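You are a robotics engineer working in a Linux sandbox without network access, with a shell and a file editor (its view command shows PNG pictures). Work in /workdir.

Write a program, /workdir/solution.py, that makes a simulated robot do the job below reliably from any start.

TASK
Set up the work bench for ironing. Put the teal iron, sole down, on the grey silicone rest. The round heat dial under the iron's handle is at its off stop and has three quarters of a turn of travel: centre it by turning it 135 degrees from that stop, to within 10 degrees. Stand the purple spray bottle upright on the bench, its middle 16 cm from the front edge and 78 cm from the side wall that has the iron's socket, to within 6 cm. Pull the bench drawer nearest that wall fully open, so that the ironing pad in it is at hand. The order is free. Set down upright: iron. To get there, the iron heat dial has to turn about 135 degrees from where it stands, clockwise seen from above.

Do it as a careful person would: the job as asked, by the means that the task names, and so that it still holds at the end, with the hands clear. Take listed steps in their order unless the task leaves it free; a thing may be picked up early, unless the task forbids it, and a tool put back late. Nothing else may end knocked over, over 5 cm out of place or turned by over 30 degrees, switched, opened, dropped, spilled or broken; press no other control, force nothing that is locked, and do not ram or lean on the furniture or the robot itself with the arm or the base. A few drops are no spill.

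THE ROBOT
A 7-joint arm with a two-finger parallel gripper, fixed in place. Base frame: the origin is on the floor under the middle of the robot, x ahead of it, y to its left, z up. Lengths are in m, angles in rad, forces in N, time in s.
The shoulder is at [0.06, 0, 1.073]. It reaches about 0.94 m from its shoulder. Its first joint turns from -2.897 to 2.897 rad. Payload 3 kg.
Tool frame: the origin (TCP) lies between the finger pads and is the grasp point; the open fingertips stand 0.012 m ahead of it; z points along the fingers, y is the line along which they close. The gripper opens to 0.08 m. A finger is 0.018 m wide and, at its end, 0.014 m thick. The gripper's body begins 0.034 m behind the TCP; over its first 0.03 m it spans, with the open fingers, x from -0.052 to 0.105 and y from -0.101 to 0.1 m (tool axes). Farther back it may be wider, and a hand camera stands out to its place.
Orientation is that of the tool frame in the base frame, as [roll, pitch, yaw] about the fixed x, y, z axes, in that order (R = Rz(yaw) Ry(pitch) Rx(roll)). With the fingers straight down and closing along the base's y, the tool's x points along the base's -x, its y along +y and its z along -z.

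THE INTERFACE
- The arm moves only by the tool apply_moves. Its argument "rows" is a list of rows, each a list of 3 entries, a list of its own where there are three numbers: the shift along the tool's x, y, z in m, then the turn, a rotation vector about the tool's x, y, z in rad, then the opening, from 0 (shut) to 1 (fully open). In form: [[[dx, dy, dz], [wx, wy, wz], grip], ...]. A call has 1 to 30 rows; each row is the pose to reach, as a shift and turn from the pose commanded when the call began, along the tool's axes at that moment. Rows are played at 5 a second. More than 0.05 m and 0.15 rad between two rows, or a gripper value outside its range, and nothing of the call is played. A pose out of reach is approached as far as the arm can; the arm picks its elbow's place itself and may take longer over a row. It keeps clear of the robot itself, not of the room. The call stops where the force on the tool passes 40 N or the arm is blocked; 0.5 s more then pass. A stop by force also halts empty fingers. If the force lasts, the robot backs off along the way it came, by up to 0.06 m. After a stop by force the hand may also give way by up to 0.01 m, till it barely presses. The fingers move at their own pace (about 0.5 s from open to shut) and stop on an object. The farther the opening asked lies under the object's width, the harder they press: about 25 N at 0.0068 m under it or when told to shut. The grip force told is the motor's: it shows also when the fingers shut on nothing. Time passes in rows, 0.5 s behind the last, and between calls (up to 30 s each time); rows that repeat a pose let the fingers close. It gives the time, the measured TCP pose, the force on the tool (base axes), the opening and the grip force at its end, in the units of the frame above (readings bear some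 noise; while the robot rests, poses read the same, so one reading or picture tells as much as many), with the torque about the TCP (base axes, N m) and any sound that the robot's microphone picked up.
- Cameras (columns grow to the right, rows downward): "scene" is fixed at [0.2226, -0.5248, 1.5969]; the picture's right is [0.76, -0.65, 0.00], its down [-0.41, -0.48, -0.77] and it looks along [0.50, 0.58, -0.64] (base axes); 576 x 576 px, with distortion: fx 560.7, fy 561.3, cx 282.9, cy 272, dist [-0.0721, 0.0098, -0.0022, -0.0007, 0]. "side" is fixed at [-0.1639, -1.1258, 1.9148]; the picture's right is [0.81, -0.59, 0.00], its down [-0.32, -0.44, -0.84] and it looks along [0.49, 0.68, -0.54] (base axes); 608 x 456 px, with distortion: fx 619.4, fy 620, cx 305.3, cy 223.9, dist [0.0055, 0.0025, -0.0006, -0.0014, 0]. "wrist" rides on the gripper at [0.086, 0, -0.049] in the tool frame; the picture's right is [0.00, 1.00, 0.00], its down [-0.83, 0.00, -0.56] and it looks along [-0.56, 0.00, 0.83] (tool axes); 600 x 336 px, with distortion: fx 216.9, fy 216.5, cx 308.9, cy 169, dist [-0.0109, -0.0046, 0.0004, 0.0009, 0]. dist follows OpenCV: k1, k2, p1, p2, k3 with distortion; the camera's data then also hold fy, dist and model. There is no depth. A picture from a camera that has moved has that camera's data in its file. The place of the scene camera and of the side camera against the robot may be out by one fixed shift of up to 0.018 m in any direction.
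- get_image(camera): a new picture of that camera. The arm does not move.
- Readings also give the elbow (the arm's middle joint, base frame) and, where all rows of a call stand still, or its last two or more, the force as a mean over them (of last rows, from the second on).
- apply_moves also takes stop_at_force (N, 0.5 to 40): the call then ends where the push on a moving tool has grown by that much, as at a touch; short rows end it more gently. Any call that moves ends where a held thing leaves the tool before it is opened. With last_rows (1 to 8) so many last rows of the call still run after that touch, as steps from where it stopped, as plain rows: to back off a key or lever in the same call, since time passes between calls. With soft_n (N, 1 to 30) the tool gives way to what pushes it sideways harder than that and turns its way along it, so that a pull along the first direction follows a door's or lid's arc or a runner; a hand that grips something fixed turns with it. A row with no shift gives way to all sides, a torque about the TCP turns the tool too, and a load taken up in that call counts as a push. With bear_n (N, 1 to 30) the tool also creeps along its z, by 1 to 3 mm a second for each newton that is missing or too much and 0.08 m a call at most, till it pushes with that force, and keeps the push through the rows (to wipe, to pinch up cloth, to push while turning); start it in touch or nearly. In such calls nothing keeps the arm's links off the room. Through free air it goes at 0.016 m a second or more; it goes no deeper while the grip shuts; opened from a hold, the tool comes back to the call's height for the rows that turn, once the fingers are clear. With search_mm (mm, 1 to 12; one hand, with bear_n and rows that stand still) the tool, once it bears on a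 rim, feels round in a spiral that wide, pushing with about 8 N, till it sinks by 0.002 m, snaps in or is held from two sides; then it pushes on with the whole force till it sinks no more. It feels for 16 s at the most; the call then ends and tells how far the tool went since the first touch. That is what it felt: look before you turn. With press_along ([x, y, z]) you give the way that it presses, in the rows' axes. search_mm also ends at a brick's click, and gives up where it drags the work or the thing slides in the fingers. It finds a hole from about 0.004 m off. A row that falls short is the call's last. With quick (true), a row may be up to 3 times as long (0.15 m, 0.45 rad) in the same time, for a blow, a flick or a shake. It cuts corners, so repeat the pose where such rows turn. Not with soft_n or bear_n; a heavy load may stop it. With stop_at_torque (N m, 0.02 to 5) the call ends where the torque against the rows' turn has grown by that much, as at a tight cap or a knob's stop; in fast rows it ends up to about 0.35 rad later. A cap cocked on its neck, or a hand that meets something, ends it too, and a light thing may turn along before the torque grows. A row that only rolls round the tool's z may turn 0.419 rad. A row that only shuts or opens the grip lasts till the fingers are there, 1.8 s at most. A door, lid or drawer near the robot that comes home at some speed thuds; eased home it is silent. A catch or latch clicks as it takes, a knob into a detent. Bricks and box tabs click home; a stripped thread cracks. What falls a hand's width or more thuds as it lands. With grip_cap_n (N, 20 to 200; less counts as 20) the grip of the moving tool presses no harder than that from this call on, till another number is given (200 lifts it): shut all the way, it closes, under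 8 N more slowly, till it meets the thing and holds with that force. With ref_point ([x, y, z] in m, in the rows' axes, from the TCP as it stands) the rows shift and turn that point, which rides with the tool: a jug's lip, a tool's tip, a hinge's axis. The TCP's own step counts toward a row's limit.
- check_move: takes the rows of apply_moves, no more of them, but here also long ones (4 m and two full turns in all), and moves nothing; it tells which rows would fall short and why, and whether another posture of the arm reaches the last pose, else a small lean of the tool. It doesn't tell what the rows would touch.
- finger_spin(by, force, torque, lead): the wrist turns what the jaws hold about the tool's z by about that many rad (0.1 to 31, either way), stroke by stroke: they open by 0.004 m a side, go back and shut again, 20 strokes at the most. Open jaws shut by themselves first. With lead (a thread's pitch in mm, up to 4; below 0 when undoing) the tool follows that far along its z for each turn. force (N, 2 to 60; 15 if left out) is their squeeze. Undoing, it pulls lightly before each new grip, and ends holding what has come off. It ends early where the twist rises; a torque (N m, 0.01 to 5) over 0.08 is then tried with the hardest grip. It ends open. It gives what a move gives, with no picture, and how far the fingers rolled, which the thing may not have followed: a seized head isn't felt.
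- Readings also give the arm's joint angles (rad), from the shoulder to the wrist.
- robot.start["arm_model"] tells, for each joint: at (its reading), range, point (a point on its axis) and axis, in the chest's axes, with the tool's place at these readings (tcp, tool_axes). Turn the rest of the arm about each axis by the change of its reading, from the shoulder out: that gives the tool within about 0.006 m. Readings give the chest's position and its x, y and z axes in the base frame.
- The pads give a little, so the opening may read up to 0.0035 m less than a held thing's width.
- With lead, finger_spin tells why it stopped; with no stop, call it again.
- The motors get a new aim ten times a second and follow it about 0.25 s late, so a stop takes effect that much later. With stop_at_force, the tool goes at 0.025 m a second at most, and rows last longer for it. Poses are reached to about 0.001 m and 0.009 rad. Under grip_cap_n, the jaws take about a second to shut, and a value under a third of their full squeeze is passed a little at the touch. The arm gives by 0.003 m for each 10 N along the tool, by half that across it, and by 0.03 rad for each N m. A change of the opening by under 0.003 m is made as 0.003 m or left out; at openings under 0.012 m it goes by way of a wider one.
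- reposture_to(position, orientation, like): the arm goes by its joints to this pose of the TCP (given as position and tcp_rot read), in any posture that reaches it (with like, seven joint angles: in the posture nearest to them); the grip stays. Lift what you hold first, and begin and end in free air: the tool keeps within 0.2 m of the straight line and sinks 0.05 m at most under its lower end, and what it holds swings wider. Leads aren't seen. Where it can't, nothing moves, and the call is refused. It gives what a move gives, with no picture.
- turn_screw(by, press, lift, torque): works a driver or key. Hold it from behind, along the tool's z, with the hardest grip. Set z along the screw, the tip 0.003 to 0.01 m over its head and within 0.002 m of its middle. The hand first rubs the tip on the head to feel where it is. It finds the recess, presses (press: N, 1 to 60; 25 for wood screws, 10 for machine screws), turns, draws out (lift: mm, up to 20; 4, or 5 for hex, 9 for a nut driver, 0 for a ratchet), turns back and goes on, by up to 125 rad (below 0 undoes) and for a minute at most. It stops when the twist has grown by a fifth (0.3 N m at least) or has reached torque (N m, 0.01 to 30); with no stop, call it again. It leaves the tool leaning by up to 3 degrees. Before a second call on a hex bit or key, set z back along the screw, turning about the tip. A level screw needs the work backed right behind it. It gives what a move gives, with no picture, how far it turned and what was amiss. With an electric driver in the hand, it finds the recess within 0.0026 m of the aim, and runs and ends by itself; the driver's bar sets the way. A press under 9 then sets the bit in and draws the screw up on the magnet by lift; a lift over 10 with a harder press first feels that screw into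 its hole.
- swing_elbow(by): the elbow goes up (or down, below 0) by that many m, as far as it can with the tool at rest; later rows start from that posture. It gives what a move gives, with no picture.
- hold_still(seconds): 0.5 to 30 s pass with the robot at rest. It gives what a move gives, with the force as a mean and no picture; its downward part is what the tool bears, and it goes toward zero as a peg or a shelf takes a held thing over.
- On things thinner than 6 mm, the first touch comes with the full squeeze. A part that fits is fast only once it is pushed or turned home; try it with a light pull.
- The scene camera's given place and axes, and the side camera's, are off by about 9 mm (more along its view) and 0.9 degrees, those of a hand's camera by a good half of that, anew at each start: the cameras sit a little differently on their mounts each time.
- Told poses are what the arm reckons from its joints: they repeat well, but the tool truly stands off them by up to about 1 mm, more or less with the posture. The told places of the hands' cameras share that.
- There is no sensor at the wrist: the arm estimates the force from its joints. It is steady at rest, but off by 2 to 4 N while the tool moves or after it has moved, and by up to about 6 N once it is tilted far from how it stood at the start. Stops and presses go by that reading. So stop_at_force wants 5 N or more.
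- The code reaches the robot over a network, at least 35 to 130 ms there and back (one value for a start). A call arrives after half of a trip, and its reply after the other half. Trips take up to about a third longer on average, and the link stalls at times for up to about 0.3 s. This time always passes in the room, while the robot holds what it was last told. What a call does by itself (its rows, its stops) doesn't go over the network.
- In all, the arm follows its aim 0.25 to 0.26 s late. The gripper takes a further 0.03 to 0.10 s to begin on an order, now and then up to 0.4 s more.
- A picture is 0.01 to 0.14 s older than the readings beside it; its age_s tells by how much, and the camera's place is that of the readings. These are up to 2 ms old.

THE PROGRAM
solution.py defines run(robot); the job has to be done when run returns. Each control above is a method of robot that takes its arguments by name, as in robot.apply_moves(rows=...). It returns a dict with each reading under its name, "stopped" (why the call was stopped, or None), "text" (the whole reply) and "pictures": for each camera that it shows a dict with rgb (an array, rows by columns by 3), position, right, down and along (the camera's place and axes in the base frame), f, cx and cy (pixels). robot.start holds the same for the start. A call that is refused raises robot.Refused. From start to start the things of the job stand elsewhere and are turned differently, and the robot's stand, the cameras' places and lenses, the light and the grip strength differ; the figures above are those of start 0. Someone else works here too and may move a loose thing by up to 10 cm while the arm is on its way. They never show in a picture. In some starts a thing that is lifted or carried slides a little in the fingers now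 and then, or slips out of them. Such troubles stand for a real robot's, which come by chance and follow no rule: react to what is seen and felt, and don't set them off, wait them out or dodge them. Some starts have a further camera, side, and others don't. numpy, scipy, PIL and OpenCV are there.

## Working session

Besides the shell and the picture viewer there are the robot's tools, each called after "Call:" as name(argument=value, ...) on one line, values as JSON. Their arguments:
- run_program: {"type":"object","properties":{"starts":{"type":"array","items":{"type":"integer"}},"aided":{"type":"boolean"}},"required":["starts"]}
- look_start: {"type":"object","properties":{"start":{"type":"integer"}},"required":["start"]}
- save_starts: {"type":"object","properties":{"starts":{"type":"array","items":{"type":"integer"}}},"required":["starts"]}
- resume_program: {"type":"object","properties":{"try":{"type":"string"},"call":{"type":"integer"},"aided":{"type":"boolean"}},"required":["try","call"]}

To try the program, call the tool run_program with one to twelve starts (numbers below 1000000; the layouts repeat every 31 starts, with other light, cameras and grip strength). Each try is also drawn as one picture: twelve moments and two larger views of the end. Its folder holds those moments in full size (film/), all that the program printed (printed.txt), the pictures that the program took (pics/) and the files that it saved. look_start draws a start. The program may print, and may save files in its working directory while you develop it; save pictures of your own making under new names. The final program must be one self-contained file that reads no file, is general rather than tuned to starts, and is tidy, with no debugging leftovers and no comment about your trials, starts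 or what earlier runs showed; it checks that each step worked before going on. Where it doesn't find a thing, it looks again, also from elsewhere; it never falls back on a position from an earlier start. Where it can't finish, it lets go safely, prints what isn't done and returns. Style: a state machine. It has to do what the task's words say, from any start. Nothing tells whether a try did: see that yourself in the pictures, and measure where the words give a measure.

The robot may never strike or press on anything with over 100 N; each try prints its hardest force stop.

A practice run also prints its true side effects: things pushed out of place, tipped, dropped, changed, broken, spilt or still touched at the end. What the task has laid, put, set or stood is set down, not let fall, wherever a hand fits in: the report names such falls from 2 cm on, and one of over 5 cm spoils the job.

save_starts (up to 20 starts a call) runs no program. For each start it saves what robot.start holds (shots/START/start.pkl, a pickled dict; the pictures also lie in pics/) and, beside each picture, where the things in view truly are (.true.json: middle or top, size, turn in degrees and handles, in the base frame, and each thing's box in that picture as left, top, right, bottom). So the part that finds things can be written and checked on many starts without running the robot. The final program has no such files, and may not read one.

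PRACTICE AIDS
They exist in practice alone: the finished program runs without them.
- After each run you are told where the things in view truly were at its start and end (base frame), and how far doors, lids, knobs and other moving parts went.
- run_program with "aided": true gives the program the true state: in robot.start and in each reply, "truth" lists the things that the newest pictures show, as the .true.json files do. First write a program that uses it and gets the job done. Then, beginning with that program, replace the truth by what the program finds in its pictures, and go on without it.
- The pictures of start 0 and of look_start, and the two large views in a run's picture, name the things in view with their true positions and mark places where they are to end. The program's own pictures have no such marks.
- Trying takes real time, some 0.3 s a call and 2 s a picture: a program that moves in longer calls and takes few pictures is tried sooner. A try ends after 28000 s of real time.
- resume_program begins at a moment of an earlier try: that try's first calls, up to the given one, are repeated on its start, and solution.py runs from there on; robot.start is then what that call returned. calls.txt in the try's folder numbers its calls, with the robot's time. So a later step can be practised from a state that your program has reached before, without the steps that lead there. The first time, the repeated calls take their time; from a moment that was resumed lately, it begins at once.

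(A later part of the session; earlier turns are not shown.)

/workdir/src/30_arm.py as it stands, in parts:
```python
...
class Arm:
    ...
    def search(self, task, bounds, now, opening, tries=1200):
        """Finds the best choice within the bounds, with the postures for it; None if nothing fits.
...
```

Call:
run_program(starts=[93,100,117,109,121,103,106,110,112,114,118,120])

```text
start 93: the program ran to its end; ended at 287 s after 155 calls; force stops 0; side effects: none; picture: runs/012_start93/film.png
truly, at the start (base frame, m): iron middle [0.917, 0.263, 0.836], turned 149.0 degrees; silicone iron rest middle [0.9, 0.05, 0.766], turned 90.0 degrees; iron heat dial middle [0.904, 0.271, 0.839], turned to 0.0 degrees (shut 0.0, open 270.0); small spray bottle middle [0.823, -0.228, 0.872], turned 132.0 degrees; work bench top [1.08, -0.32, 0.76], turned 90.0 degrees; left bench drawer middle [0.812, 0.133, 0.632], slid to 0.0 (shut 0.0, open 0.33)
truly, at the end (base frame, m): iron middle [0.894, 0.056, 0.841], turned -180.0 degrees; silicone iron rest middle [0.9, 0.05, 0.766], turned 90.0 degrees; iron heat dial middle [0.879, 0.055, 0.845], turned to 131.4 degrees (shut 0.0, open 270.0); small spray bottle middle [0.791, -0.326, 0.872], turned 132.0 degrees; work bench top [1.08, -0.32, 0.76], turned 90.0 degrees; left bench drawer middle [0.482, 0.133, 0.632], slid to 0.33 (shut 0.0, open 0.33); iron cord middle [0.767, 0.271, 0.961]; bench light switch rocker middle [0.68, 0.445, 1.243], turned to 7.0 degrees (shut -7.0, open 7.0)
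truly, parts that move: iron heat dial turns from 0 (shut) to 270 (open) degrees: 0 at the start, 0 to 131.4 on the way, 131.4 at the end; left bench drawer slides from 0 (shut) to 330 (open) mm: 0 at the start, 0 to 330 on the way, 330 at the end; small spray bottle trigger turns from 0 (shut) to 20 (open) degrees: -0 at the start, -0 to -0 on the way, -0 at the end; bench light switch rocker turns from -7 (shut) to 7 (open) degrees: 7 at the start, 7 to 7 on the way, 7 at the end; middle bench drawer slides from 0 (shut) to 330 (open) mm: 0 at the start, 0 to 0 on the way, 0 at the end; door handle turns from 0 (shut) to 40 (open) degrees: -0 at the start, -0 to -0 on the way, -0 at the end
The bench is set up for ironing.
[1, 1, 2, 2, 5, 3, 1]

start 100: the program ran to its end; ended at 377 s after 194 calls; force stops 0; side effects: none; picture: runs/012_start100/film.png
truly, at the start (base frame, m): iron middle [0.878, 0.329, 0.836], turned -69.0 degrees; silicone iron rest middle [0.9, 0.05, 0.766], turned 90.0 degrees; iron heat dial middle [0.883, 0.315, 0.839], turned to 0.0 degrees (shut 0.0, open 270.0); small spray bottle middle [0.816, -0.089, 0.872], turned 43.0 degrees; work bench top [1.08, -0.32, 0.76], turned 90.0 degrees; left bench drawer middle [0.812, 0.133, 0.632], slid to 0.0 (shut 0.0, open 0.33); door handle middle [0.293, 0.482, 1.0], turned to -0.0 degrees (shut 0.0, open 40.0)
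truly, at the end (base frame, m): iron middle [0.899, 0.051, 0.841], turned 177.0 degrees; silicone iron rest middle [0.9, 0.051, 0.766], turned 90.0 degrees; iron heat dial middle [0.885, 0.051, 0.845], turned to 129.5 degrees (shut 0.0, open 270.0); small spray bottle middle [0.78, -0.339, 0.872], turned 26.0 degrees; work bench top [1.08, -0.32, 0.76], turned 90.0 degrees; left bench drawer middle [0.482, 0.133, 0.632], slid to 0.33 (shut 0.0, open 0.33); iron cord middle [0.86, 0.194, 0.981]; bench light switch rocker middle [0.68, 0.445, 1.243], turned to 7.0 degrees (shut -7.0, open 7.0); iron plug middle [0.93, 0.448, 1.3], turned 0.0 degrees
truly, parts that move: iron heat dial turns from 0 (shut) to 270 (open) degrees: 0 at the start, 0 to 129.5 on the way, 129.5 at the end; left bench drawer slides from 0 (shut) to 330 (open) mm: 0 at the start, 0 to 330 on the way, 330 at the end; door handle turns from 0 (shut) to 40 (open) degrees: -0 at the start, -0 to -0 on the way, -0 at the end; small spray bottle trigger turns from 0 (shut) to 20 (open) degrees: -0 at the start, -0 to -0 on the way, -0 at the end; bench light switch rocker turns from -7 (shut) to 7 (open) degrees: 7 at the start, 7 to 7 on the way, 7 at the end; middle bench drawer slides from 0 (shut) to 330 (open) mm: 0 at the start, 0 to 0 on the way, 0 at the end
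drawer: no free way for the arm
drawer: no free way for the arm
The bench is set up for ironing.
[1, 1, 2, 2, 8, 5, 1]

start 117: the program ran to its end; ended at 260 s after 121 calls; force stops 0; side effects: none; picture: runs/012_start117/film.png
truly, at the start (base frame, m): iron middle [0.82, 0.361, 0.836], turned 40.0 degrees; silicone iron rest middle [0.828, 0.033, 0.766], turned 96.0 degrees; iron heat dial middle [0.831, 0.371, 0.839], turned to 0.0 degrees (shut 0.0, open 270.0); small spray bottle middle [0.817, -0.156, 0.872], turned 141.0 degrees; left bench drawer middle [0.762, 0.184, 0.632], slid to 0.0 (shut 0.0, open 0.33); door handle middle [0.243, 0.532, 1.0], turned to -0.0 degrees (shut 0.0, open 40.0); bench light switch rocker middle [0.63, 0.495, 1.243], turned to 7.0 degrees (shut -7.0, open 7.0)
truly, at the end (base frame, m): iron middle [0.825, 0.033, 0.841], turned 7.0 degrees; silicone iron rest middle [0.828, 0.033, 0.766], turned 96.0 degrees; iron heat dial middle [0.84, 0.035, 0.845], turned to 133.8 degrees (shut 0.0, open 270.0); small spray bottle middle [0.733, -0.279, 0.872], turned 137.0 degrees; left bench drawer middle [0.543, 0.184, 0.632], slid to 0.2196 (shut 0.0, open 0.33); ironing pad middle [0.59, 0.18, 0.597], turned 90.0 degrees
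truly, parts that move: iron heat dial turns from 0 (shut) to 270 (open) degrees: 0 at the start, 0 to 133.8 on the way, 133.8 at the end; left bench drawer slides from 0 (shut) to 330 (open) mm: 0 at the start, 0 to 219.6 on the way, 219.6 at the end; door handle turns from 0 (shut) to 40 (open) degrees: -0 at the start, -0 to -0 on the way, -0 at the end; bench light switch rocker turns from -7 (shut) to 7 (open) degrees: 7 at the start, 7 to 7 on the way, 7 at the end; small spray bottle trigger turns from 0 (shut) to 20 (open) degrees: -0 at the start, -0 to -0 on the way, -0 at the end; middle bench drawer slides from 0 (shut) to 330 (open) mm: 0 at the start, 0 to 0 on the way, 0 at the end
drawer: no free way for the arm
drawer: no free way for the arm
drawer: no free way for the arm
drawer: no free way for the arm
drawer: no free way for the arm
drawer: no free way for the arm
drawer: no free way for the arm
review: no free way for the arm
review: no free way for the arm
review: no free way for the arm
Not done: the drawer fully open (no free way for the arm).
[1, 1, 2, 2, 3, 9, 4]

start 109: the program ran to its end; ended at 14 s after 4 calls; force stops 0; side effects: none; picture: runs/012_start109/film.png
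truly, at the start (base frame, m): iron middle [0.814, -0.318, 0.836], turned -157.0 degrees; silicone iron rest middle [0.601, -0.46, 0.766], turned 45.0 degrees; iron heat dial middle [0.801, -0.324, 0.839], turned to 0.0 degrees (shut 0.0, open 270.0); small spray bottle middle [0.461, -0.547, 0.872], turned -59.0 degrees; work bench top [0.467, -0.849, 0.76], turned 45.0 degrees; left bench drawer middle [0.598, -0.339, 0.632], slid to 0.0 (shut 0.0, open 0.33); bench light switch rocker middle [0.724, -0.025, 1.243], turned to 7.0 degrees (shut -7.0, open 7.0); latch bolt middle [0.547, 0.205, 1.0], slid to -0.0 (shut 0.0, open 0.014); door handle middle [0.478, 0.275, 1.0], turned to -0.0 degrees (shut 0.0, open 40.0)
truly, at the end (base frame, m): iron middle [0.814, -0.318, 0.836], turned -157.0 degrees; silicone iron rest middle [0.601, -0.46, 0.766], turned 45.0 degrees; iron heat dial middle [0.801, -0.324, 0.839], turned to 0.0 degrees (shut 0.0, open 270.0); small spray bottle middle [0.461, -0.547, 0.872], turned -59.0 degrees; work bench top [0.467, -0.849, 0.76], turned 45.0 degrees; left bench drawer middle [0.598, -0.339, 0.632], slid to 0.0 (shut 0.0, open 0.33); door handle middle [0.478, 0.275, 1.0], turned to -0.0 degrees (shut 0.0, open 40.0); room door middle [0.248, 0.502, 1.018], turned to 0.0 degrees (shut 0.0, open 90.0)
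truly, parts that move: iron heat dial turns from 0 (shut) to 270 (open) degrees: 0 at the start, 0 to 0 on the way, 0 at the end; left bench drawer slides from 0 (shut) to 330 (open) mm: 0 at the start, 0 to 0 on the way, 0 at the end; bench light switch rocker turns from -7 (shut) to 7 (open) degrees: 7 at the start, 7 to 7 on the way, 7 at the end; latch bolt slides from 0 (shut) to 14 (open) mm: -0 at the start, -0 to -0 on the way, -0 at the end; door handle turns from 0 (shut) to 40 (open) degrees: -0 at the start, -0 to -0 on the way, -0 at the end; room door turns from 0 (shut) to 90 (open) degrees: 0 at the start, 0 to 0 on the way, 0 at the end
survey: no place to look from
survey: no place to look from
survey: no place to look from
survey: no place to look from
Not done: the spray bottle on its spot (it was not got to).
Not done: the iron on its rest (it was not got to).
Not done: the heat dial at its centre (it was not got to).
Not done: the drawer fully open (it was not got to).
[1, 5, 0, 0, 0, 0, 0]

start 121: the program ran to its end; ended at 374 s after 212 calls; force stops 0; side effects: none; picture: runs/012_start121/film.png
truly, at the start (base frame, m): iron middle [0.846, -0.337, 0.836], turned -173.0 degrees; silicone iron rest middle [0.672, -0.53, 0.766], turned 45.0 degrees; iron heat dial middle [0.832, -0.339, 0.839], turned to 0.0 degrees (shut 0.0, open 270.0); small spray bottle middle [0.443, -0.58, 0.872], turned -70.0 degrees; work bench top [0.537, -0.919, 0.76], turned 45.0 degrees; left bench drawer middle [0.669, -0.41, 0.632], slid to 0.0 (shut 0.0, open 0.33); small spray bottle trigger middle [0.433, -0.551, 0.94], turned to -0.0 degrees (shut 0.0, open 20.0)
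truly, at the end (base frame, m): iron middle [0.672, -0.527, 0.841], turned 135.0 degrees; silicone iron rest middle [0.672, -0.53, 0.766], turned 45.0 degrees; iron heat dial middle [0.661, -0.516, 0.845], turned to 135.5 degrees (shut 0.0, open 270.0); small spray bottle middle [0.322, -0.702, 0.872], turned -72.0 degrees; work bench top [0.537, -0.919, 0.76], turned 45.0 degrees; left bench drawer middle [0.435, -0.176, 0.632], slid to 0.33 (shut 0.0, open 0.33); ironing pad middle [0.466, -0.212, 0.597], turned 45.0 degrees; door handle middle [0.548, 0.204, 1.0], turned to -0.0 degrees (shut 0.0, open 40.0)
truly, parts that move: iron heat dial turns from 0 (shut) to 270 (open) degrees: 0 at the start, 0 to 135.5 on the way, 135.5 at the end; left bench drawer slides from 0 (shut) to 330 (open) mm: 0 at the start, 0 to 330 on the way, 330 at the end; small spray bottle trigger turns from 0 (shut) to 20 (open) degrees: -0 at the start, -0 to -0 on the way, -0 at the end; bench light switch rocker turns from -7 (shut) to 7 (open) degrees: 7 at the start, 7 to 7 on the way, 7 at the end; middle bench drawer slides from 0 (shut) to 330 (open) mm: 0 at the start, 0 to 0 on the way, 0 at the end; door handle turns from 0 (shut) to 40 (open) degrees: -0 at the start, -0 to -0 on the way, -0 at the end
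drawer: no free way for the arm
review: no free way for the arm
review: no free way for the arm
review: no free way for the arm
Not done: the drawer fully open (no free way for the arm).
[1, 1, 2, 2, 2, 9, 4]

start 103: the program ran to its end; ended at 259 s after 142 calls; force stops 0; side effects: none; picture: runs/012_start103/film.png
truly, at the start (base frame, m): iron middle [0.745, 0.456, 0.836], turned 37.0 degrees; silicone iron rest middle [0.729, 0.223, 0.766], turned -91.0 degrees; iron heat dial middle [0.757, 0.465, 0.839], turned to 0.0 degrees (shut 0.0, open 270.0); small spray bottle middle [0.687, -0.071, 0.872], turned -98.0 degrees; work bench top [0.93, -0.17, 0.76], turned 90.0 degrees; left bench drawer middle [0.662, 0.283, 0.632], slid to 0.0 (shut 0.0, open 0.33); small spray bottle trigger middle [0.692, -0.04, 0.94], turned to -0.0 degrees (shut 0.0, open 20.0)
truly, at the end (base frame, m): iron middle [0.724, 0.226, 0.841], turned -2.0 degrees; silicone iron rest middle [0.729, 0.223, 0.766], turned -91.0 degrees; iron heat dial middle [0.739, 0.226, 0.845], turned to 131.8 degrees (shut 0.0, open 270.0); small spray bottle middle [0.632, -0.162, 0.872], turned -101.0 degrees; work bench top [0.93, -0.17, 0.76], turned 90.0 degrees; left bench drawer middle [0.332, 0.283, 0.632], slid to 0.33 (shut 0.0, open 0.33); bench light switch rocker middle [0.53, 0.595, 1.243], turned to 7.0 degrees (shut -7.0, open 7.0); iron cord middle [0.8, 0.438, 0.934]; iron plug middle [0.78, 0.598, 1.3], turned 0.0 degrees
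truly, parts that move: iron heat dial turns from 0 (shut) to 270 (open) degrees: 0 at the start, 0 to 131.8 on the way, 131.8 at the end; left bench drawer slides from 0 (shut) to 330 (open) mm: 0 at the start, 0 to 330 on the way, 330 at the end; small spray bottle trigger turns from 0 (shut) to 20 (open) degrees: -0 at the start, -0 to -0 on the way, -0 at the end; bench light switch rocker turns from -7 (shut) to 7 (open) degrees: 7 at the start, 7 to 7 on the way, 7 at the end; middle bench drawer slides from 0 (shut) to 330 (open) mm: 0 at the start, 0 to 0 on the way, 0 at the end; door handle turns from 0 (shut) to 40 (open) degrees: -0 at the start, -0 to -0 on the way, -0 at the end; room door turns from 0 (shut) to 90 (open) degrees: 0 at the start, 0 to 0 on the way, 0 at the end
The bench is set up for ironing.
[1, 1, 2, 2, 4, 2, 1]

start 106: the program ran to its end; ended at 227 s after 120 calls; force stops 0; side effects: none; picture: runs/012_start106/film.png
truly, at the start (base frame, m): iron middle [0.929, -0.001, 0.836], turned 130.0 degrees; silicone iron rest middle [0.742, -0.177, 0.766], turned 45.0 degrees; iron heat dial middle [0.92, 0.01, 0.839], turned to 0.0 degrees (shut 0.0, open 270.0); small spray bottle middle [0.572, -0.21, 0.872], turned -81.0 degrees; work bench top [0.608, -0.566, 0.76], turned 45.0 degrees; left bench drawer middle [0.739, -0.056, 0.632], slid to 0.0 (shut 0.0, open 0.33); small spray bottle trigger middle [0.568, -0.18, 0.94], turned to -0.0 degrees (shut 0.0, open 20.0)
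truly, at the end (base frame, m): iron middle [0.744, -0.176, 0.841], turned 136.0 degrees; silicone iron rest middle [0.743, -0.177, 0.766], turned 45.0 degrees; iron heat dial middle [0.733, -0.165, 0.845], turned to 132.5 degrees (shut 0.0, open 270.0); small spray bottle middle [0.395, -0.352, 0.872], turned -88.0 degrees; work bench top [0.608, -0.566, 0.76], turned 45.0 degrees; left bench drawer middle [0.506, 0.177, 0.632], slid to 0.33 (shut 0.0, open 0.33); iron cord middle [0.82, 0.066, 0.948]; bench light switch rocker middle [0.866, 0.258, 1.243], turned to 7.0 degrees (shut -7.0, open 7.0); iron plug middle [1.045, 0.084, 1.3], turned -45.0 degrees
truly, parts that move: iron heat dial turns from 0 (shut) to 270 (open) degrees: 0 at the start, 0 to 132.5 on the way, 132.5 at the end; left bench drawer slides from 0 (shut) to 330 (open) mm: 0 at the start, 0 to 330 on the way, 330 at the end; small spray bottle trigger turns from 0 (shut) to 20 (open) degrees: -0 at the start, -0 to -0 on the way, -0 at the end; bench light switch rocker turns from -7 (shut) to 7 (open) degrees: 7 at the start, 7 to 7 on the way, 7 at the end; middle bench drawer slides from 0 (shut) to 330 (open) mm: 0 at the start, 0 to 0 on the way, 0 at the end; door handle turns from 0 (shut) to 40 (open) degrees: -0 at the start, -0 to -0 on the way, -0 at the end; room door turns from 0 (shut) to 90 (open) degrees: 0 at the start, 0 to 0 on the way, 0 at the end
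The bench is set up for ironing.
[1, 1, 2, 2, 2, 2, 1]

start 110: the program ran to its end; ended at 230 s after 125 calls; force stops 0; side effects: none; picture: runs/012_start110/film.png
truly, at the start (base frame, m): iron middle [0.85, -0.243, 0.836], turned -44.0 degrees; silicone iron rest middle [0.707, -0.424, 0.766], turned 45.0 degrees; iron heat dial middle [0.861, -0.254, 0.839], turned to 0.0 degrees (shut 0.0, open 270.0); small spray bottle middle [0.474, -0.475, 0.872], turned 45.0 degrees; left bench drawer middle [0.704, -0.303, 0.632], slid to 0.0 (shut 0.0, open 0.33); latch bolt middle [0.653, 0.24, 1.0], slid to -0.0 (shut 0.0, open 0.014); door handle middle [0.584, 0.31, 1.0], turned to -0.0 degrees (shut 0.0, open 40.0); bench light switch rocker middle [0.831, 0.01, 1.243], turned to 7.0 degrees (shut -7.0, open 7.0)
truly, at the end (base frame, m): iron middle [0.707, -0.422, 0.842], turned -45.0 degrees; silicone iron rest middle [0.707, -0.424, 0.766], turned 45.0 degrees; iron heat dial middle [0.718, -0.433, 0.845], turned to 131.7 degrees (shut 0.0, open 270.0); small spray bottle middle [0.347, -0.613, 0.872], turned 42.0 degrees; work bench top [0.573, -0.813, 0.76], turned 45.0 degrees; left bench drawer middle [0.471, -0.07, 0.632], slid to 0.33 (shut 0.0, open 0.33); bench light switch rocker middle [0.831, 0.01, 1.243], turned to 7.0 degrees (shut -7.0, open 7.0); iron plug middle [1.01, -0.164, 1.3], turned -45.0 degrees; iron cord middle [0.949, -0.345, 0.93]
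truly, parts that move: iron heat dial turns from 0 (shut) to 270 (open) degrees: 0 at the start, 0 to 131.7 on the way, 131.7 at the end; left bench drawer slides from 0 (shut) to 330 (open) mm: 0 at the start, 0 to 330 on the way, 330 at the end; latch bolt slides from 0 (shut) to 14 (open) mm: -0 at the start, -0 to -0 on the way, -0 at the end; door handle turns from 0 (shut) to 40 (open) degrees: -0 at the start, -0 to -0 on the way, -0 at the end; bench light switch rocker turns from -7 (shut) to 7 (open) degrees: 7 at the start, 7 to 7 on the way, 7 at the end; small spray bottle trigger turns from 0 (shut) to 20 (open) degrees: -0 at the start, -0 to -0 on the way, -0 at the end; middle bench drawer slides from 0 (shut) to 330 (open) mm: 0 at the start, 0 to 0 on the way, 0 at the end; room door turns from 0 (shut) to 90 (open) degrees: 0 at the start, 0 to 0 on the way, 0 at the end
The bench is set up for ironing.
[1, 1, 2, 2, 3, 2, 1]

start 112: the program ran to its end; ended at 219 s after 113 calls; force stops 0; side effects: none; picture: runs/012_start112/film.png
truly, at the start (base frame, m): iron middle [0.93, -0.224, 0.836], turned 130.0 degrees; silicone iron rest middle [0.707, -0.354, 0.766], turned 45.0 degrees; iron heat dial middle [0.92, -0.213, 0.839], turned to 0.0 degrees (shut 0.0, open 270.0); small spray bottle middle [0.523, -0.479, 0.872], turned -106.0 degrees; work bench top [0.573, -0.743, 0.76], turned 45.0 degrees; left bench drawer middle [0.704, -0.233, 0.632], slid to 0.0 (shut 0.0, open 0.33); latch bolt middle [0.653, 0.311, 1.0], slid to -0.0 (shut 0.0, open 0.014); bench light switch rocker middle [0.831, 0.081, 1.243], turned to 7.0 degrees (shut -7.0, open 7.0); door handle middle [0.584, 0.381, 1.0], turned to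 -0.0 degrees (shut 0.0, open 40.0)
truly, at the end (base frame, m): iron middle [0.708, -0.352, 0.841], turned 136.0 degrees; silicone iron rest middle [0.707, -0.354, 0.766], turned 45.0 degrees; iron heat dial middle [0.697, -0.342, 0.845], turned to 134.1 degrees (shut 0.0, open 270.0); small spray bottle middle [0.366, -0.523, 0.872], turned -110.0 degrees; work bench top [0.573, -0.743, 0.76], turned 45.0 degrees; left bench drawer middle [0.471, 0.0, 0.632], slid to 0.33 (shut 0.0, open 0.33); iron cord middle [0.785, -0.1, 0.948]; bench light switch rocker middle [0.831, 0.081, 1.243], turned to 7.0 degrees (shut -7.0, open 7.0); iron plug middle [1.01, -0.093, 1.3], turned -45.0 degrees
truly, parts that move: iron heat dial turns from 0 (shut) to 270 (open) degrees: 0 at the start, 0 to 134.1 on the way, 134.1 at the end; left bench drawer slides from 0 (shut) to 330 (open) mm: 0 at the start, 0 to 330 on the way, 330 at the end; latch bolt slides from 0 (shut) to 14 (open) mm: -0 at the start, -0 to -0 on the way, -0 at the end; bench light switch rocker turns from -7 (shut) to 7 (open) degrees: 7 at the start, 7 to 7 on the way, 7 at the end; door handle turns from 0 (shut) to 40 (open) degrees: -0 at the start, -0 to -0 on the way, -0 at the end; small spray bottle trigger turns from 0 (shut) to 20 (open) degrees: -0 at the start, -0 to -0 on the way, -0 at the end; middle bench drawer slides from 0 (shut) to 330 (open) mm: 0 at the start, 0 to 0 on the way, 0 at the end; room door turns from 0 (shut) to 90 (open) degrees: 0 at the start, 0 to 0 on the way, 0 at the end
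The bench is set up for ironing.
[1, 1, 2, 2, 2, 2, 1]

start 114: the program ran to its end; ended at 224 s after 121 calls; force stops 0; side effects: none; picture: runs/012_start114/film.png
truly, at the start (base frame, m): iron middle [0.581, 0.719, 0.836], turned 48.0 degrees; silicone iron rest middle [0.6, 0.45, 0.766], turned 90.0 degrees; iron heat dial middle [0.591, 0.73, 0.839], turned to 0.0 degrees (shut 0.0, open 270.0); small spray bottle middle [0.562, 0.264, 0.872], turned -161.0 degrees; work bench top [0.78, 0.08, 0.76], turned 90.0 degrees; left bench drawer middle [0.512, 0.534, 0.632], slid to 0.0 (shut 0.0, open 0.33); small spray bottle trigger middle [0.591, 0.274, 0.94], turned to -0.0 degrees (shut 0.0, open 20.0)
truly, at the end (base frame, m): iron middle [0.595, 0.452, 0.841], turned 0.0 degrees; silicone iron rest middle [0.6, 0.45, 0.766], turned 90.0 degrees; iron heat dial middle [0.61, 0.452, 0.845], turned to 135.9 degrees (shut 0.0, open 270.0); small spray bottle middle [0.484, 0.087, 0.872], turned -162.0 degrees; work bench top [0.78, 0.08, 0.76], turned 90.0 degrees; left bench drawer middle [0.182, 0.533, 0.632], slid to 0.33 (shut 0.0, open 0.33); bench light switch rocker middle [0.38, 0.845, 1.243], turned to 7.0 degrees (shut -7.0, open 7.0); iron cord middle [0.627, 0.688, 0.928]; iron plug middle [0.63, 0.848, 1.3], turned 0.0 degrees
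truly, parts that move: iron heat dial turns from 0 (shut) to 270 (open) degrees: 0 at the start, 0 to 135.9 on the way, 135.9 at the end; left bench drawer slides from 0 (shut) to 330 (open) mm: 0 at the start, 0 to 330 on the way, 330 at the end; small spray bottle trigger turns from 0 (shut) to 20 (open) degrees: -0 at the start, -0 to -0 on the way, -0 at the end; bench light switch rocker turns from -7 (shut) to 7 (open) degrees: 7 at the start, 7 to 7 on the way, 7 at the end; middle bench drawer slides from 0 (shut) to 330 (open) mm: 0 at the start, 0 to 0 on the way, 0 at the end; door handle turns from 0 (shut) to 40 (open) degrees: -0 at the start, -0 to -0 on the way, -0 at the end
The bench is set up for ironing.
[1, 1, 2, 2, 2, 2, 1]

start 118: the program ran to its end; ended at 324 s after 184 calls; force stops 0; side effects: none; picture: runs/012_start118/film.png
truly, at the start (base frame, m): iron middle [0.888, 0.038, 0.836], turned 140.0 degrees; silicone iron rest middle [0.715, -0.196, 0.766], turned -133.0 degrees; iron heat dial middle [0.877, 0.048, 0.839], turned to 0.0 degrees (shut 0.0, open 270.0); small spray bottle middle [0.496, -0.243, 0.872], turned 161.0 degrees; work bench top [0.608, -0.495, 0.76], turned 45.0 degrees; left bench drawer middle [0.74, 0.015, 0.632], slid to 0.0 (shut 0.0, open 0.33)
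truly, at the end (base frame, m): iron middle [0.717, -0.194, 0.841], turned 137.0 degrees; silicone iron rest middle [0.715, -0.196, 0.766], turned -133.0 degrees; iron heat dial middle [0.706, -0.184, 0.845], turned to 130.7 degrees (shut 0.0, open 270.0); small spray bottle middle [0.412, -0.276, 0.872], turned 159.0 degrees; work bench top [0.608, -0.495, 0.76], turned 45.0 degrees; left bench drawer middle [0.506, 0.248, 0.632], slid to 0.33 (shut 0.0, open 0.33); bench light switch rocker middle [0.866, 0.328, 1.243], turned to 7.0 degrees (shut -7.0, open 7.0); iron cord middle [0.822, 0.078, 0.942]; iron plug middle [1.045, 0.154, 1.3], turned -45.0 degrees; door handle middle [0.619, 0.628, 1.0], turned to -0.0 degrees (shut 0.0, open 40.0)
truly, parts that move: iron heat dial turns from 0 (shut) to 270 (open) degrees: 0 at the start, 0 to 130.7 on the way, 130.7 at the end; left bench drawer slides from 0 (shut) to 330 (open) mm: 0 at the start, 0 to 330 on the way, 330 at the end; small spray bottle trigger turns from 0 (shut) to 20 (open) degrees: -0 at the start, -0 to -0 on the way, -0 at the end; bench light switch rocker turns from -7 (shut) to 7 (open) degrees: 7 at the start, 7 to 7 on the way, 7 at the end; middle bench drawer slides from 0 (shut) to 330 (open) mm: 0 at the start, 0 to 0 on the way, 0 at the end; door handle turns from 0 (shut) to 40 (open) degrees: -0 at the start, -0 to -0 on the way, -0 at the end; room door turns from 0 (shut) to 90 (open) degrees: 0 at the start, 0 to 0 on the way, 0 at the end
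iron: the iron is no longer where it was seen
iron: the iron is no longer where it was seen
The bench is set up for ironing.
[1, 1, 2, 4, 4, 2, 1]

start 120: the program ran to its end; ended at 240 s after 125 calls; force stops 0; side effects: none; picture: runs/012_start120/film.png
truly, at the start (base frame, m): iron middle [0.937, -0.186, 0.836], turned 178.0 degrees; silicone iron rest middle [0.742, -0.389, 0.766], turned 45.0 degrees; iron heat dial middle [0.922, -0.185, 0.839], turned to 0.0 degrees (shut 0.0, open 270.0); small spray bottle middle [0.491, -0.48, 0.872], turned 130.0 degrees; work bench top [0.608, -0.778, 0.76], turned 45.0 degrees; left bench drawer middle [0.739, -0.268, 0.632], slid to 0.0 (shut 0.0, open 0.33); small spray bottle trigger middle [0.511, -0.503, 0.94], turned to -0.0 degrees (shut 0.0, open 20.0)
truly, at the end (base frame, m): iron middle [0.742, -0.386, 0.841], turned 134.0 degrees; silicone iron rest middle [0.743, -0.389, 0.766], turned 45.0 degrees; iron heat dial middle [0.731, -0.375, 0.845], turned to 131.1 degrees (shut 0.0, open 270.0); small spray bottle middle [0.4, -0.574, 0.872], turned 127.0 degrees; work bench top [0.608, -0.778, 0.76], turned 45.0 degrees; left bench drawer middle [0.506, -0.035, 0.632], slid to 0.33 (shut 0.0, open 0.33); iron cord middle [0.808, -0.269, 0.983]; bench light switch rocker middle [0.866, 0.046, 1.243], turned to 7.0 degrees (shut -7.0, open 7.0); iron plug middle [1.045, -0.129, 1.3], turned -45.0 degrees
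truly, parts that move: iron heat dial turns from 0 (shut) to 270 (open) degrees: 0 at the start, 0 to 131.1 on the way, 131.1 at the end; left bench drawer slides from 0 (shut) to 330 (open) mm: 0 at the start, 0 to 330 on the way, 330 at the end; small spray bottle trigger turns from 0 (shut) to 20 (open) degrees: -0 at the start, -0 to -0 on the way, -0 at the end; bench light switch rocker turns from -7 (shut) to 7 (open) degrees: 7 at the start, 7 to 7 on the way, 7 at the end; middle bench drawer slides from 0 (shut) to 330 (open) mm: 0 at the start, 0 to 0 on the way, 0 at the end; door handle turns from 0 (shut) to 40 (open) degrees: -0 at the start, -0 to -0 on the way, -0 at the end; room door turns from 0 (shut) to 90 (open) degrees: 0 at the start, 0 to 0 on the way, 0 at the end
The bench is set up for ironing.
[1, 1, 2, 2, 3, 2, 1]
```

```bash
cd /workdir/runs; sed -n '/== drawer 1/,/== drawer 4/p' 012_start117/out.txt | cut -c1-250; echo; sed -n '/== drawer 1/,/== drawer 4/p' 012_start121/out.txt | cut -c1-200; echo; cut -c1-150 012_start109/out.txt | head -12; echo; sed -n '/== iron 1/,/== iron 4/p' 012_start118/out.txt | grep -vE "move|grip|pic" | cut -c1-150
```

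```text
 172.5 == drawer 1
 172.5   route 3 direct 3.0 len 3.0 [-0.243  0.934  0.389  0.958 -0.093  1.288 -1.696] [ 0.381  0.13   0.001  2.571 -0.15   0.336  0.403]
 183.8   pic 18
 183.8   drawer 2.7755575615628914e-17
 183.8   plan None
 183.8   plan [ 0.03  -0.012 -0.601  0.005 -0.171  0.008]
 186.4   grip 0.035 0.0347
 195.0   move {'step': 0.004, 'stop_at_force': 10} (-0.007 -0.319 -0.105 -124.1) F [-2.1, 0.4, -1.6] w 0.0347  
 196.3   grip 0 0.0099
 198.1   move {'step': 0.003, 'stop_at_force': 30} (-0.016 -0.319 -0.106 -123.9) F [14.8, 1.3, -3.4] w 0.0099  
 207.2   move {'step': 0.02, 'stop_at_force': 10} (-0.227 -0.319 -0.105 -134.2) F [14.3, 0.0, -5.7] w 0.0099  
 209.0   grip 0.035 0.0349
 210.2   move {'step': 0.02} (-0.269 -0.283 -0.104 -134.7) F [-0.6, -2.0, -1.0] w 0.0349  
 210.2 == drawer 2
 210.2   route None direct 2.0 None [ 0.998  1.182  0.264  2.028 -1.241  1.789  1.707] [ 0.255  0.139  0.557  2.586 -0.359  0.795  1.394]
 210.2   route None direct 2.0 None [ 0.998  1.182  0.264  2.028 -1.241  1.789  1.707] [ 0.255  0.139  0.557  2.586 -0.359  0.795  1.394]
 210.2   RECOVER no free way for the arm | time: 210.2 position: [0.3003, 0.2256, 0.6558] tcp_rot: [-1.568, 0.005, -2.349] contact_force: [-0.6, -2.0, -1.0] ft_torque: [-0.05, 0.17, 0.43] grip_width: 0.0349 grasp_force: 0.1 joint angles: [0.99
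 215.0   move {'step': 0.005, 'stop_at_force': 12} (-0.272 -0.313 -0.156 -134.7) F [-2.3, 1.0, -1.7] w 0.0349  
 215.0 == drawer 3
 215.0   route None direct 2.2 None [ 1.011  1.325  0.218  1.955 -1.267  1.74   1.763] [-0.535  0.723  1.327  2.652 -1.303  1.175  1.559]
 215.0   route None direct 2.2 None [ 1.011  1.325  0.218  1.955 -1.267  1.74   1.763] [-0.535  0.723  1.327  2.652 -1.303  1.175  1.559]
 215.0   RECOVER no free way for the arm | time: 215.0 position: [0.2979, 0.1959, 0.6036] tcp_rot: [-1.567, 0.007, -2.349] contact_force: [-2.3, 1.0, -1.7] ft_torque: [-0.03, 0.1, 0.46] grip_width: 0.0349 grasp_force: 0.3 joint angles: [1.011,
 220.0   move {'step': 0.005, 'stop_at_force': 12} (-0.281 -0.295 -0.213 -134.7) F [0.0, -1.1, -1.5] w 0.0349  
 220.0 == drawer 4

 153.0 == drawer 1
 153.0   route 3 direct 3.6 len 4.7 [-0.888  0.833  0.162  1.117  0.131  1.124 -1.677] [ 0.691  0.528 -0.686  2.569 -1.827  0.68   0.103]
 166.6   pic 17
 166.6   drawer 0.0020000000000000295
 166.6   plan [ 1.164  0.063 -0.412  0.131 -0.169  0.024]
 168.9   grip 0.035 0.035
 168.9   route 3 direct 2.7 len 2.7 [ 0.66   0.513 -0.658  2.573 -1.836  0.698  0.103] [-0.406  1.141  0.293  2.095 -2.22   1.771 -1.696]
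 180.0   move {'step': 0.004, 'stop_at_force': 10} (-0.009 -0.303 -0.104 66.5) F [0.2, 0.7, -3.8] w 0.035  
 182.2   grip 0 0.0099
 183.9   move {'step': 0.003, 'stop_at_force': 30} (-0.017 -0.304 -0.105 66.4) F [15.1, -10.3, -12.7] w 0.01  
 185.3   move {'step': 0.02, 'stop_at_force': 10} (-0.028 -0.302 -0.103 66.4) F [-2.3, 3.9, -3.5] w 0.0 stopped in row 1: the force on the tool changed by as much as was aske 
 187.8   grip 0.035 0.035
 189.0   move {'step': 0.02} (-0.072 -0.283 -0.101 66.4) F [0.3, 0.0, -1.7] w 0.035  
 189.0 == drawer 2
 194.9   grip 0.08 0.0801
 194.9   pic 18
 194.9   drawer 0.0030000000000000304
 194.9   plan [ 1.205  0.098 -0.439  0.059 -0.14   0.022]
 196.9   grip 0.035 0.0355
 196.9   route 3 direct 1.9 len 1.9 [-0.974  0.86   0.878  2.585 -2.147  1.658 -0.164] [-0.336  1.104  0.24   2.092 -2.137  1.685 -1.692]
 204.8   move {'step': 0.004, 'stop_at_force': 10} (-0.010 -0.306 -0.105 64.8) F [1.6, -0.1, -1.9] w 0.0355  
 206.1   grip 0 0.0099
 207.9   move {'step': 0.003, 'stop_at_force': 30} (-0.019 -0.307 -0.105 65.0) F [12.3, -11.1, -2.7] w 0.0099  
 209.1   move {'step': 0.02, 'stop_at_force': 10} (-0.028 -0.307 -0.104 64.9) F [-3.9, 3.6, -1.4] w 0.0099 stopped in row 1: the force on the tool changed by as much as was aske 
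 210.9   grip 0.035 0.0348
 212.0   move {'step': 0.02} (-0.071 -0.285 -0.100 64.9) F [1.2, -0.1, -1.9] w 0.0348  
 212.0 == drawer 3
 212.0   route 3 direct 1.8 len 1.9 [-0.323  1.1    0.248  2.124 -2.115  1.705 -1.67 ] [-0.17   0.447  0.155  2.58  -1.901  1.051 -0.172]
 218.3   grip 0.08 0.0796
 218.3   pic 19
 218.3   drawer 0.008000000000000035
 218.3   plan [ 1.943  0.098 -0.436  0.168 -0.144  0.025]
 220.7   grip 0.035 0.035
 220.7   route 3 direct 1.9 len 1.9 [-0.157  0.445  0.141  2.58  -1.901  1.042 -0.168] [-0.356  1.11   0.266  2.1   -2.147  1.71  -1.698]
 228.6   move {'step': 0.004, 'stop_at_force': 10} (-0.016 -0.302 -0.105 65.1) F [1.2, -0.8, -3.8] w 0.035  
 229.9   grip 0 0.0099
 231.5   move {'step': 0.003, 'stop_at_force': 30} (-0.024 -0.303 -0.105 65.2) F [12.3, -11.4, -4.0] w 0.01  
 232.9   move {'step': 0.02, 'stop_at_force': 10} (-0.043 -0.303 -0.105 64.8) F [0.0, -0.1, -4.0] w 0.0 stopped in row 2: the held thing left the tool; the commanded pose is  
 234.3   grip 0.035 0.035
 235.4   move {'step': 0.02} (-0.088 -0.281 -0.100 64.8) F [0.9, -1.1, -3.8] w 0.035  
 235.4 == drawer 4

   0.0 == orient 1
   0.0 == survey 1
   0.0   plan None
   0.0   plan None
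   0.0   plan None
   0.0   plan None
   0.0   RECOVER no place to look from | time: 0.0 position: [0.3968, -0.0927, 1.184] tcp_rot: [3.14, 0.0, -3.142] contact_force: [0.0, 0.0, 0.0] ft_t
   4.5   move {'step': 0.005, 'stop_at_force': 12} (1.624 0.608 0.397 -132.0) F [-0.5, 1.0, 0.3] w 0.08  
   4.5 == survey 2
   4.5   plan None
   4.5   plan None
   4.5   plan None

  49.4 == iron 1
  61.8   seen iron (0.285 -0.202 0.000 5.2) 40 bottle (0.164 -0.764 0.000 23.5) 21 rest (0.330 -0.489 0.000 2.0) 180
  72.2   route 3 direct 2.5 len 2.6 [ 0.04   0.332  0.017  1.958 -2.44   0.161 -1.007] [-0.569  0.81   0.848  1.235 -0.572  1.195 -0.671]
  79.1   seen iron (0.285 -0.202 0.000 4.9) 79 rest (0.328 -0.491 0.000 1.9) 12
  79.1   plan [ 0.154  0.     0.182  0.002 -0.024  0.128]
  87.0   agree 0.04
  87.0   agree 0.01
  87.0   agree 0.02
  87.0   agree 0.00
  87.0 == iron 2
  95.2   seen iron (0.285 -0.204 0.000 5.4) 38 bottle (0.165 -0.764 0.000 23.9) 2 rest (0.330 -0.490 0.000 2.0) 175
  95.2   route 3 direct 2.8 len 2.8 [-0.702  0.37   0.325  1.826 -0.005  0.93  -0.911] [ 0.193  0.327 -0.157  1.936 -2.472  0.108 -0.813]
 106.7   route 3 direct 2.7 len 2.8 [ 0.166  0.323 -0.131  1.941 -2.459  0.11  -0.836] [-0.25   0.691  0.292  1.255 -0.095  1.057 -1.042]
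 115.3   seen iron (0.285 -0.202 0.000 4.9) 104 rest (0.329 -0.494 0.000 2.6) 13
 115.3   plan [-0.027  0.561  0.175 -0.005 -0.025  0.484]
 123.9   agree 0.01
 123.9   agree 0.00
 123.9   agree 0.00
 123.9   agree 0.00
 123.9 == iron 3
 131.2   seen iron (0.286 -0.202 0.000 4.2) 30 bottle (0.164 -0.763 0.000 21.7) 29 rest (0.328 -0.490 0.000 2.2) 177
 131.2   route 3 direct 1.9 len 1.9 [-0.19   0.279 -0.136  2.002  0.117  0.757 -0.239] [ 0.313  0.654 -0.339  1.169  0.308  1.18   1.308]
 140.8   route 3 direct 1.9 len 1.9 [ 0.309  0.653 -0.332  1.169  0.298  1.182  1.316] [ 0.153  0.363 -0.256  1.992  1.8    0.538  1.04 ]
 146.8   seen iron (0.286 -0.202 0.000 5.1) 56 bottle (0.164 -0.763 0.000 22.1) 14 rest (0.328 -0.494 0.000 1.7) 48
 146.8   plan [ 0.139  0.054  0.197  0.003 -0.025  0.188]
 155.7   agree 0.50
 155.7   agree 0.31
 155.7   agree 0.31
 155.7   agree 0.00
 178.0 == iron 4
```

```bash
cd /workdir/dev; cat > dial.py <<'E'
import sys,re,glob,numpy as np
for f in sys.argv[1:]:
    out=[]; prev=None
    for l in open(f+'/out.txt'):
        if 'pointer' in l: out.append('['+l.split()[-1]+']')
        m=re.search(r"move (\{.*\}) \((\S+) (\S+) (\S+) (\S+)\) F (\[.*\])",l)
        if m:
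            p=np.array([float(m.group(i)) for i in (2,3,4)]); a=np.radians(float(m.group(5)))
            if 'bear_n' in m.group(1): d=p-prev; out.append('%.0f(z%.0f F%.0f)'%(np.hypot(*d[:2])*1000,p[2]*1000,np.linalg.norm(eval(m.group(6)))))
            prev=p
    print(f[-12:],*out)
E
python3 dial.py ../runs/01[12]_*
```

```text
/011_start62 [1.2] 14(z98 F12) 14(z98 F9) 17(z98 F12) [85.7] 17(z98 F12) [135.7]
/011_start64 [1.3] 13(z98 F11) 17(z97 F12) 15(z98 F11) [136.3]
/011_start65 [1.6] 13(z98 F12) 16(z98 F13) 16(z98 F12) [131.1]
/011_start67 [0.9] 15(z98 F9) 16(z98 F11) 15(z98 F10) [133.9]
/011_start69 [0.1] 13(z99 F13) 14(z98 F13) 19(z98 F11) [130.7]
/011_start70 [-1.5] 15(z98 F10) 15(z98 F11) 16(z99 F12) [136.1]
012_start100 [-0.0] 13(z98 F14) 15(z98 F15) 16(z97 F18) [75.2] 8(z98 F13) 11(z98 F13) [98.2] 11(z97 F14) [97.7] 10(z98 F14) [89.2] 14(z98 F12) [117.8] 5(z98 F13) [125.5] 3(z98 F11) [128.1]
012_start103 [0.2] 15(z99 F10) 17(z99 F11) 14(z99 F11) [129.1] 2(z99 F12) [129.6] 1(z99 F9) [129.5]
012_start106 [-0.3] 15(z97 F10) 16(z97 F13) 15(z97 F11) [131.6]
012_start109
012_start110 [358.8] 15(z98 F11) 17(z98 F11) 15(z98 F11) [130.4] 1(z99 F10) [132.1]
012_start112 [-0.5] 14(z97 F10) 16(z97 F12) 17(z97 F10) [134.0]
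012_start114 [0.8] 15(z99 F10) 16(z99 F10) 15(z99 F9) [134.5]
012_start117 [0.2] 16(z100 F12) 15(z100 F12) 15(z100 F13) [126.3] 3(z100 F13) [132.7]
012_start118 [358.9] 15(z98 F9) 17(z98 F10) 15(z99 F10) [128.4] 1(z99 F10) [129.4] 1(z99 F10) [130.2]
012_start120 [0.1] 15(z98 F10) 16(z98 F10) 15(z98 F10) [101.5] 12(z98 F9) [130.7]
012_start121 [0.4] 15(z98 F12) 15(z99 F11) 15(z98 F12) [134.8]
/012_start93 [0.4] 14(z98 F17) 15(z97 F17) 16(z97 F18) [58.9] 10(z98 F16) 12(z98 F17) [100.7] 10(z98 F14) [122.9] 4(z97 F11) [130.3]
```

```bash
cd /workdir/runs; sed -n '/== drawer 4/,/== review 2/p' 012_start121/out.txt | grep -vE "grip 0.0|route 3|pic" | cut -c1-190; echo; grep -h "stop_at_force': 30" 01*/out.txt | cut -c45-130; python3 - <<'E'
import glob,re
for f in sorted(glob.glob('/workdir/runs/012*/out.txt')):
    m=re.findall(r"grasp_force: (\S+)",open(f).read())
E
```

```text
 235.4 == drawer 4
 241.5   drawer 0.011000000000000038
 241.5   plan [ 1.273  0.234 -0.316  0.002 -0.243  0.025]
 251.3   move {'step': 0.004, 'stop_at_force': 10} (-0.018 -0.302 -0.105 72.6) F [1.1, -0.2, -3.3] w 0.0352  
 254.4   move {'step': 0.003, 'stop_at_force': 30} (-0.025 -0.303 -0.104 72.6) F [13.2, -10.7, -2.6] w 0.01  
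 255.7   move {'step': 0.02, 'stop_at_force': 10} (-0.055 -0.301 -0.105 71.6) F [1.6, 0.8, -1.5] w 0.0 stopped in row 2: the held thing left the tool; the commanded pose is  
 258.3   move {'step': 0.02} (-0.101 -0.286 -0.094 71.5) F [0.6, -1.9, -1.6] w 0.035  
 258.3 == drawer 5
 264.1   drawer 0.016000000000000042
 264.1   plan [ 1.488  0.177 -0.492  0.111 -0.075  0.024]
 273.5   move {'step': 0.004, 'stop_at_force': 10} (-0.023 -0.303 -0.105 62.3) F [1.8, -1.0, -3.8] w 0.0352  
 276.6   move {'step': 0.003, 'stop_at_force': 30} (-0.031 -0.304 -0.104 62.3) F [14.2, -11.2, -2.2] w 0.01  
 278.1   move {'step': 0.02, 'stop_at_force': 10} (-0.064 -0.302 -0.106 61.7) F [1.9, -0.1, -3.2] w 0.0 stopped in row 2: the held thing left the tool; the commanded pose is  
 280.6   move {'step': 0.02} (-0.108 -0.278 -0.097 61.7) F [1.7, -1.2, -3.3] w 0.035  
 280.6 == drawer 6
 290.5   drawer 0.023000000000000048
 290.5   plan [ 1.182  0.294 -0.454  0.226 -0.122  0.01 ]
 304.2   move {'step': 0.004, 'stop_at_force': 10} (-0.030 -0.317 -0.105 65.0) F [2.5, 0.6, -3.3] w 0.0348  
 307.1   move {'step': 0.003, 'stop_at_force': 30} (-0.037 -0.318 -0.104 65.1) F [14.2, -10.7, -3.4] w 0.0099  
 312.7   move {'step': 0.02, 'stop_at_force': 10} (-0.159 -0.318 -0.103 62.8) F [-7.4, 4.3, -0.6] w 0.0099 stopped in row 9: the force on the tool changed by as much as was aske 
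 315.6   move {'step': 0.02} (-0.195 -0.294 -0.086 62.8) F [1.5, -1.1, -3.0] w 0.0348  
 315.6 == drawer 7
 325.5   drawer 0.14500000000000016
 325.5   plan [ 1.501  0.518 -0.34   0.032 -0.234  0.012]
 339.8   move {'step': 0.004, 'stop_at_force': 10} (-0.152 -0.315 -0.104 72.8) F [0.8, -0.5, -2.3] w 0.035  
 342.9   move {'step': 0.003, 'stop_at_force': 30} (-0.159 -0.315 -0.104 73.0) F [11.4, -12.4, -2.4] w 0.0099  
 351.2   move {'step': 0.02, 'stop_at_force': 10} (-0.342 -0.314 -0.102 62.1) F [-0.2, -1.7, 0.3] w 0.0099 stopped in row 15: the force on the tool changed by as much as was ask 
 354.1   move {'step': 0.02} (-0.377 -0.288 -0.081 62.3) F [1.6, -1.4, -3.5] w 0.0348  
 354.1 == drawer 8
 354.1   route None direct 2.8 None [-0.122  0.958  0.569  2.545 -1.508  1.545 -1.574] [ 1.702  0.437 -0.36   2.591 -0.434  1.264 -0.034]
 354.1   route None direct 2.8 None [-0.122  0.958  0.569  2.545 -1.508  1.545 -1.574] [ 1.702  0.437 -0.36   2.591 -0.434  1.264 -0.034]
 354.1   RECOVER no free way for the arm | time: 354.1 position: [0.2927, 0.0198, 0.6788] tcp_rot: [2.054, 0.281, 0.3] contact_force: [1.6, -1.4, -3.5] ft_torque: [-0.11, -0.25, 0.01] grip_w
 359.1   move {'step': 0.005, 'stop_at_force': 12} (-0.371 -0.285 -0.142 62.2) F [-0.2, -0.7, -1.7] w 0.0348  
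 359.1 == review 1
 359.1   route None direct 2.5 None [-0.07   1.133  0.473  2.396 -1.592  1.531 -1.552] [-1.01   0.385  0.03   1.344 -0.085  1.511 -0.467]
 359.1   route None direct 2.5 None [-0.07   1.133  0.473  2.396 -1.592  1.531 -1.552] [-1.01   0.385  0.03   1.344 -0.085  1.511 -0.467]
 359.1   RECOVER no free way for the arm | time: 359.1 position: [0.2992, 0.017, 0.6182] tcp_rot: [2.061, 0.283, 0.298] contact_force: [-0.2, -0.7, -1.7] ft_torque: [-0.24, -0.27, 0.33] grip
 363.9   move {'step': 0.005, 'stop_at_force': 12} (-0.376 -0.289 -0.082 62.2) F [2.0, -1.4, -2.5] w 0.0348  
 363.9 == review 2

': 30} (-0.021 -0.324 -0.105 -123.3) F [8.6, -0.8, 4.3] w 0.0099  
': 30} (-0.143 -0.255 -0.046 177.7) F [8.4, -0.9, 0.0] w 0.0  
': 30} (-0.017 -0.321 -0.105 68.3) F [9.4, 1.6, -1.0] w 0.01  
': 30} (-0.015 -0.331 -0.105 92.7) F [12.7, -7.7, -4.1] w 0.0099  
': 30} (-0.015 -0.315 -0.105 -114.2) F [12.1, -7.4, -1.4] w 0.0098  
': 30} (-0.017 -0.318 -0.106 75.5) F [7.6, -4.7, -0.9] w 0.0098  
': 30} (-0.019 -0.328 -0.105 -78.0) F [8.5, 0.5, -1.5] w 0.01  
': 30} (-0.016 -0.319 -0.106 -123.9) F [14.8, 1.3, -3.4] w 0.0099  
': 30} (-0.016 -0.324 -0.105 90.6) F [15.5, -7.6, -7.7] w 0.0099  
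': 30} (-0.018 -0.322 -0.105 72.2) F [8.4, -10.2, 0.5] w 0.01  
': 30} (-0.017 -0.304 -0.105 66.4) F [15.1, -10.3, -12.7] w 0.01  
': 30} (-0.019 -0.307 -0.105 65.0) F [12.3, -11.1, -2.7] w 0.0099  
': 30} (-0.024 -0.303 -0.105 65.2) F [12.3, -11.4, -4.0] w 0.01  
': 30} (-0.025 -0.303 -0.104 72.6) F [13.2, -10.7, -2.6] w 0.01  
': 30} (-0.031 -0.304 -0.104 62.3) F [14.2, -11.2, -2.2] w 0.01  
': 30} (-0.037 -0.318 -0.104 65.1) F [14.2, -10.7, -3.4] w 0.0099  
': 30} (-0.159 -0.315 -0.104 73.0) F [11.4, -12.4, -2.4] w 0.0099  
': 30} (-0.020 -0.342 -0.105 -130.2) F [13.8, -0.4, -1.8] w 0.0099  
': 30} (-0.157 -0.245 -0.046 -176.9) F [9.0, -0.2, -4.1] w 0.0  
```

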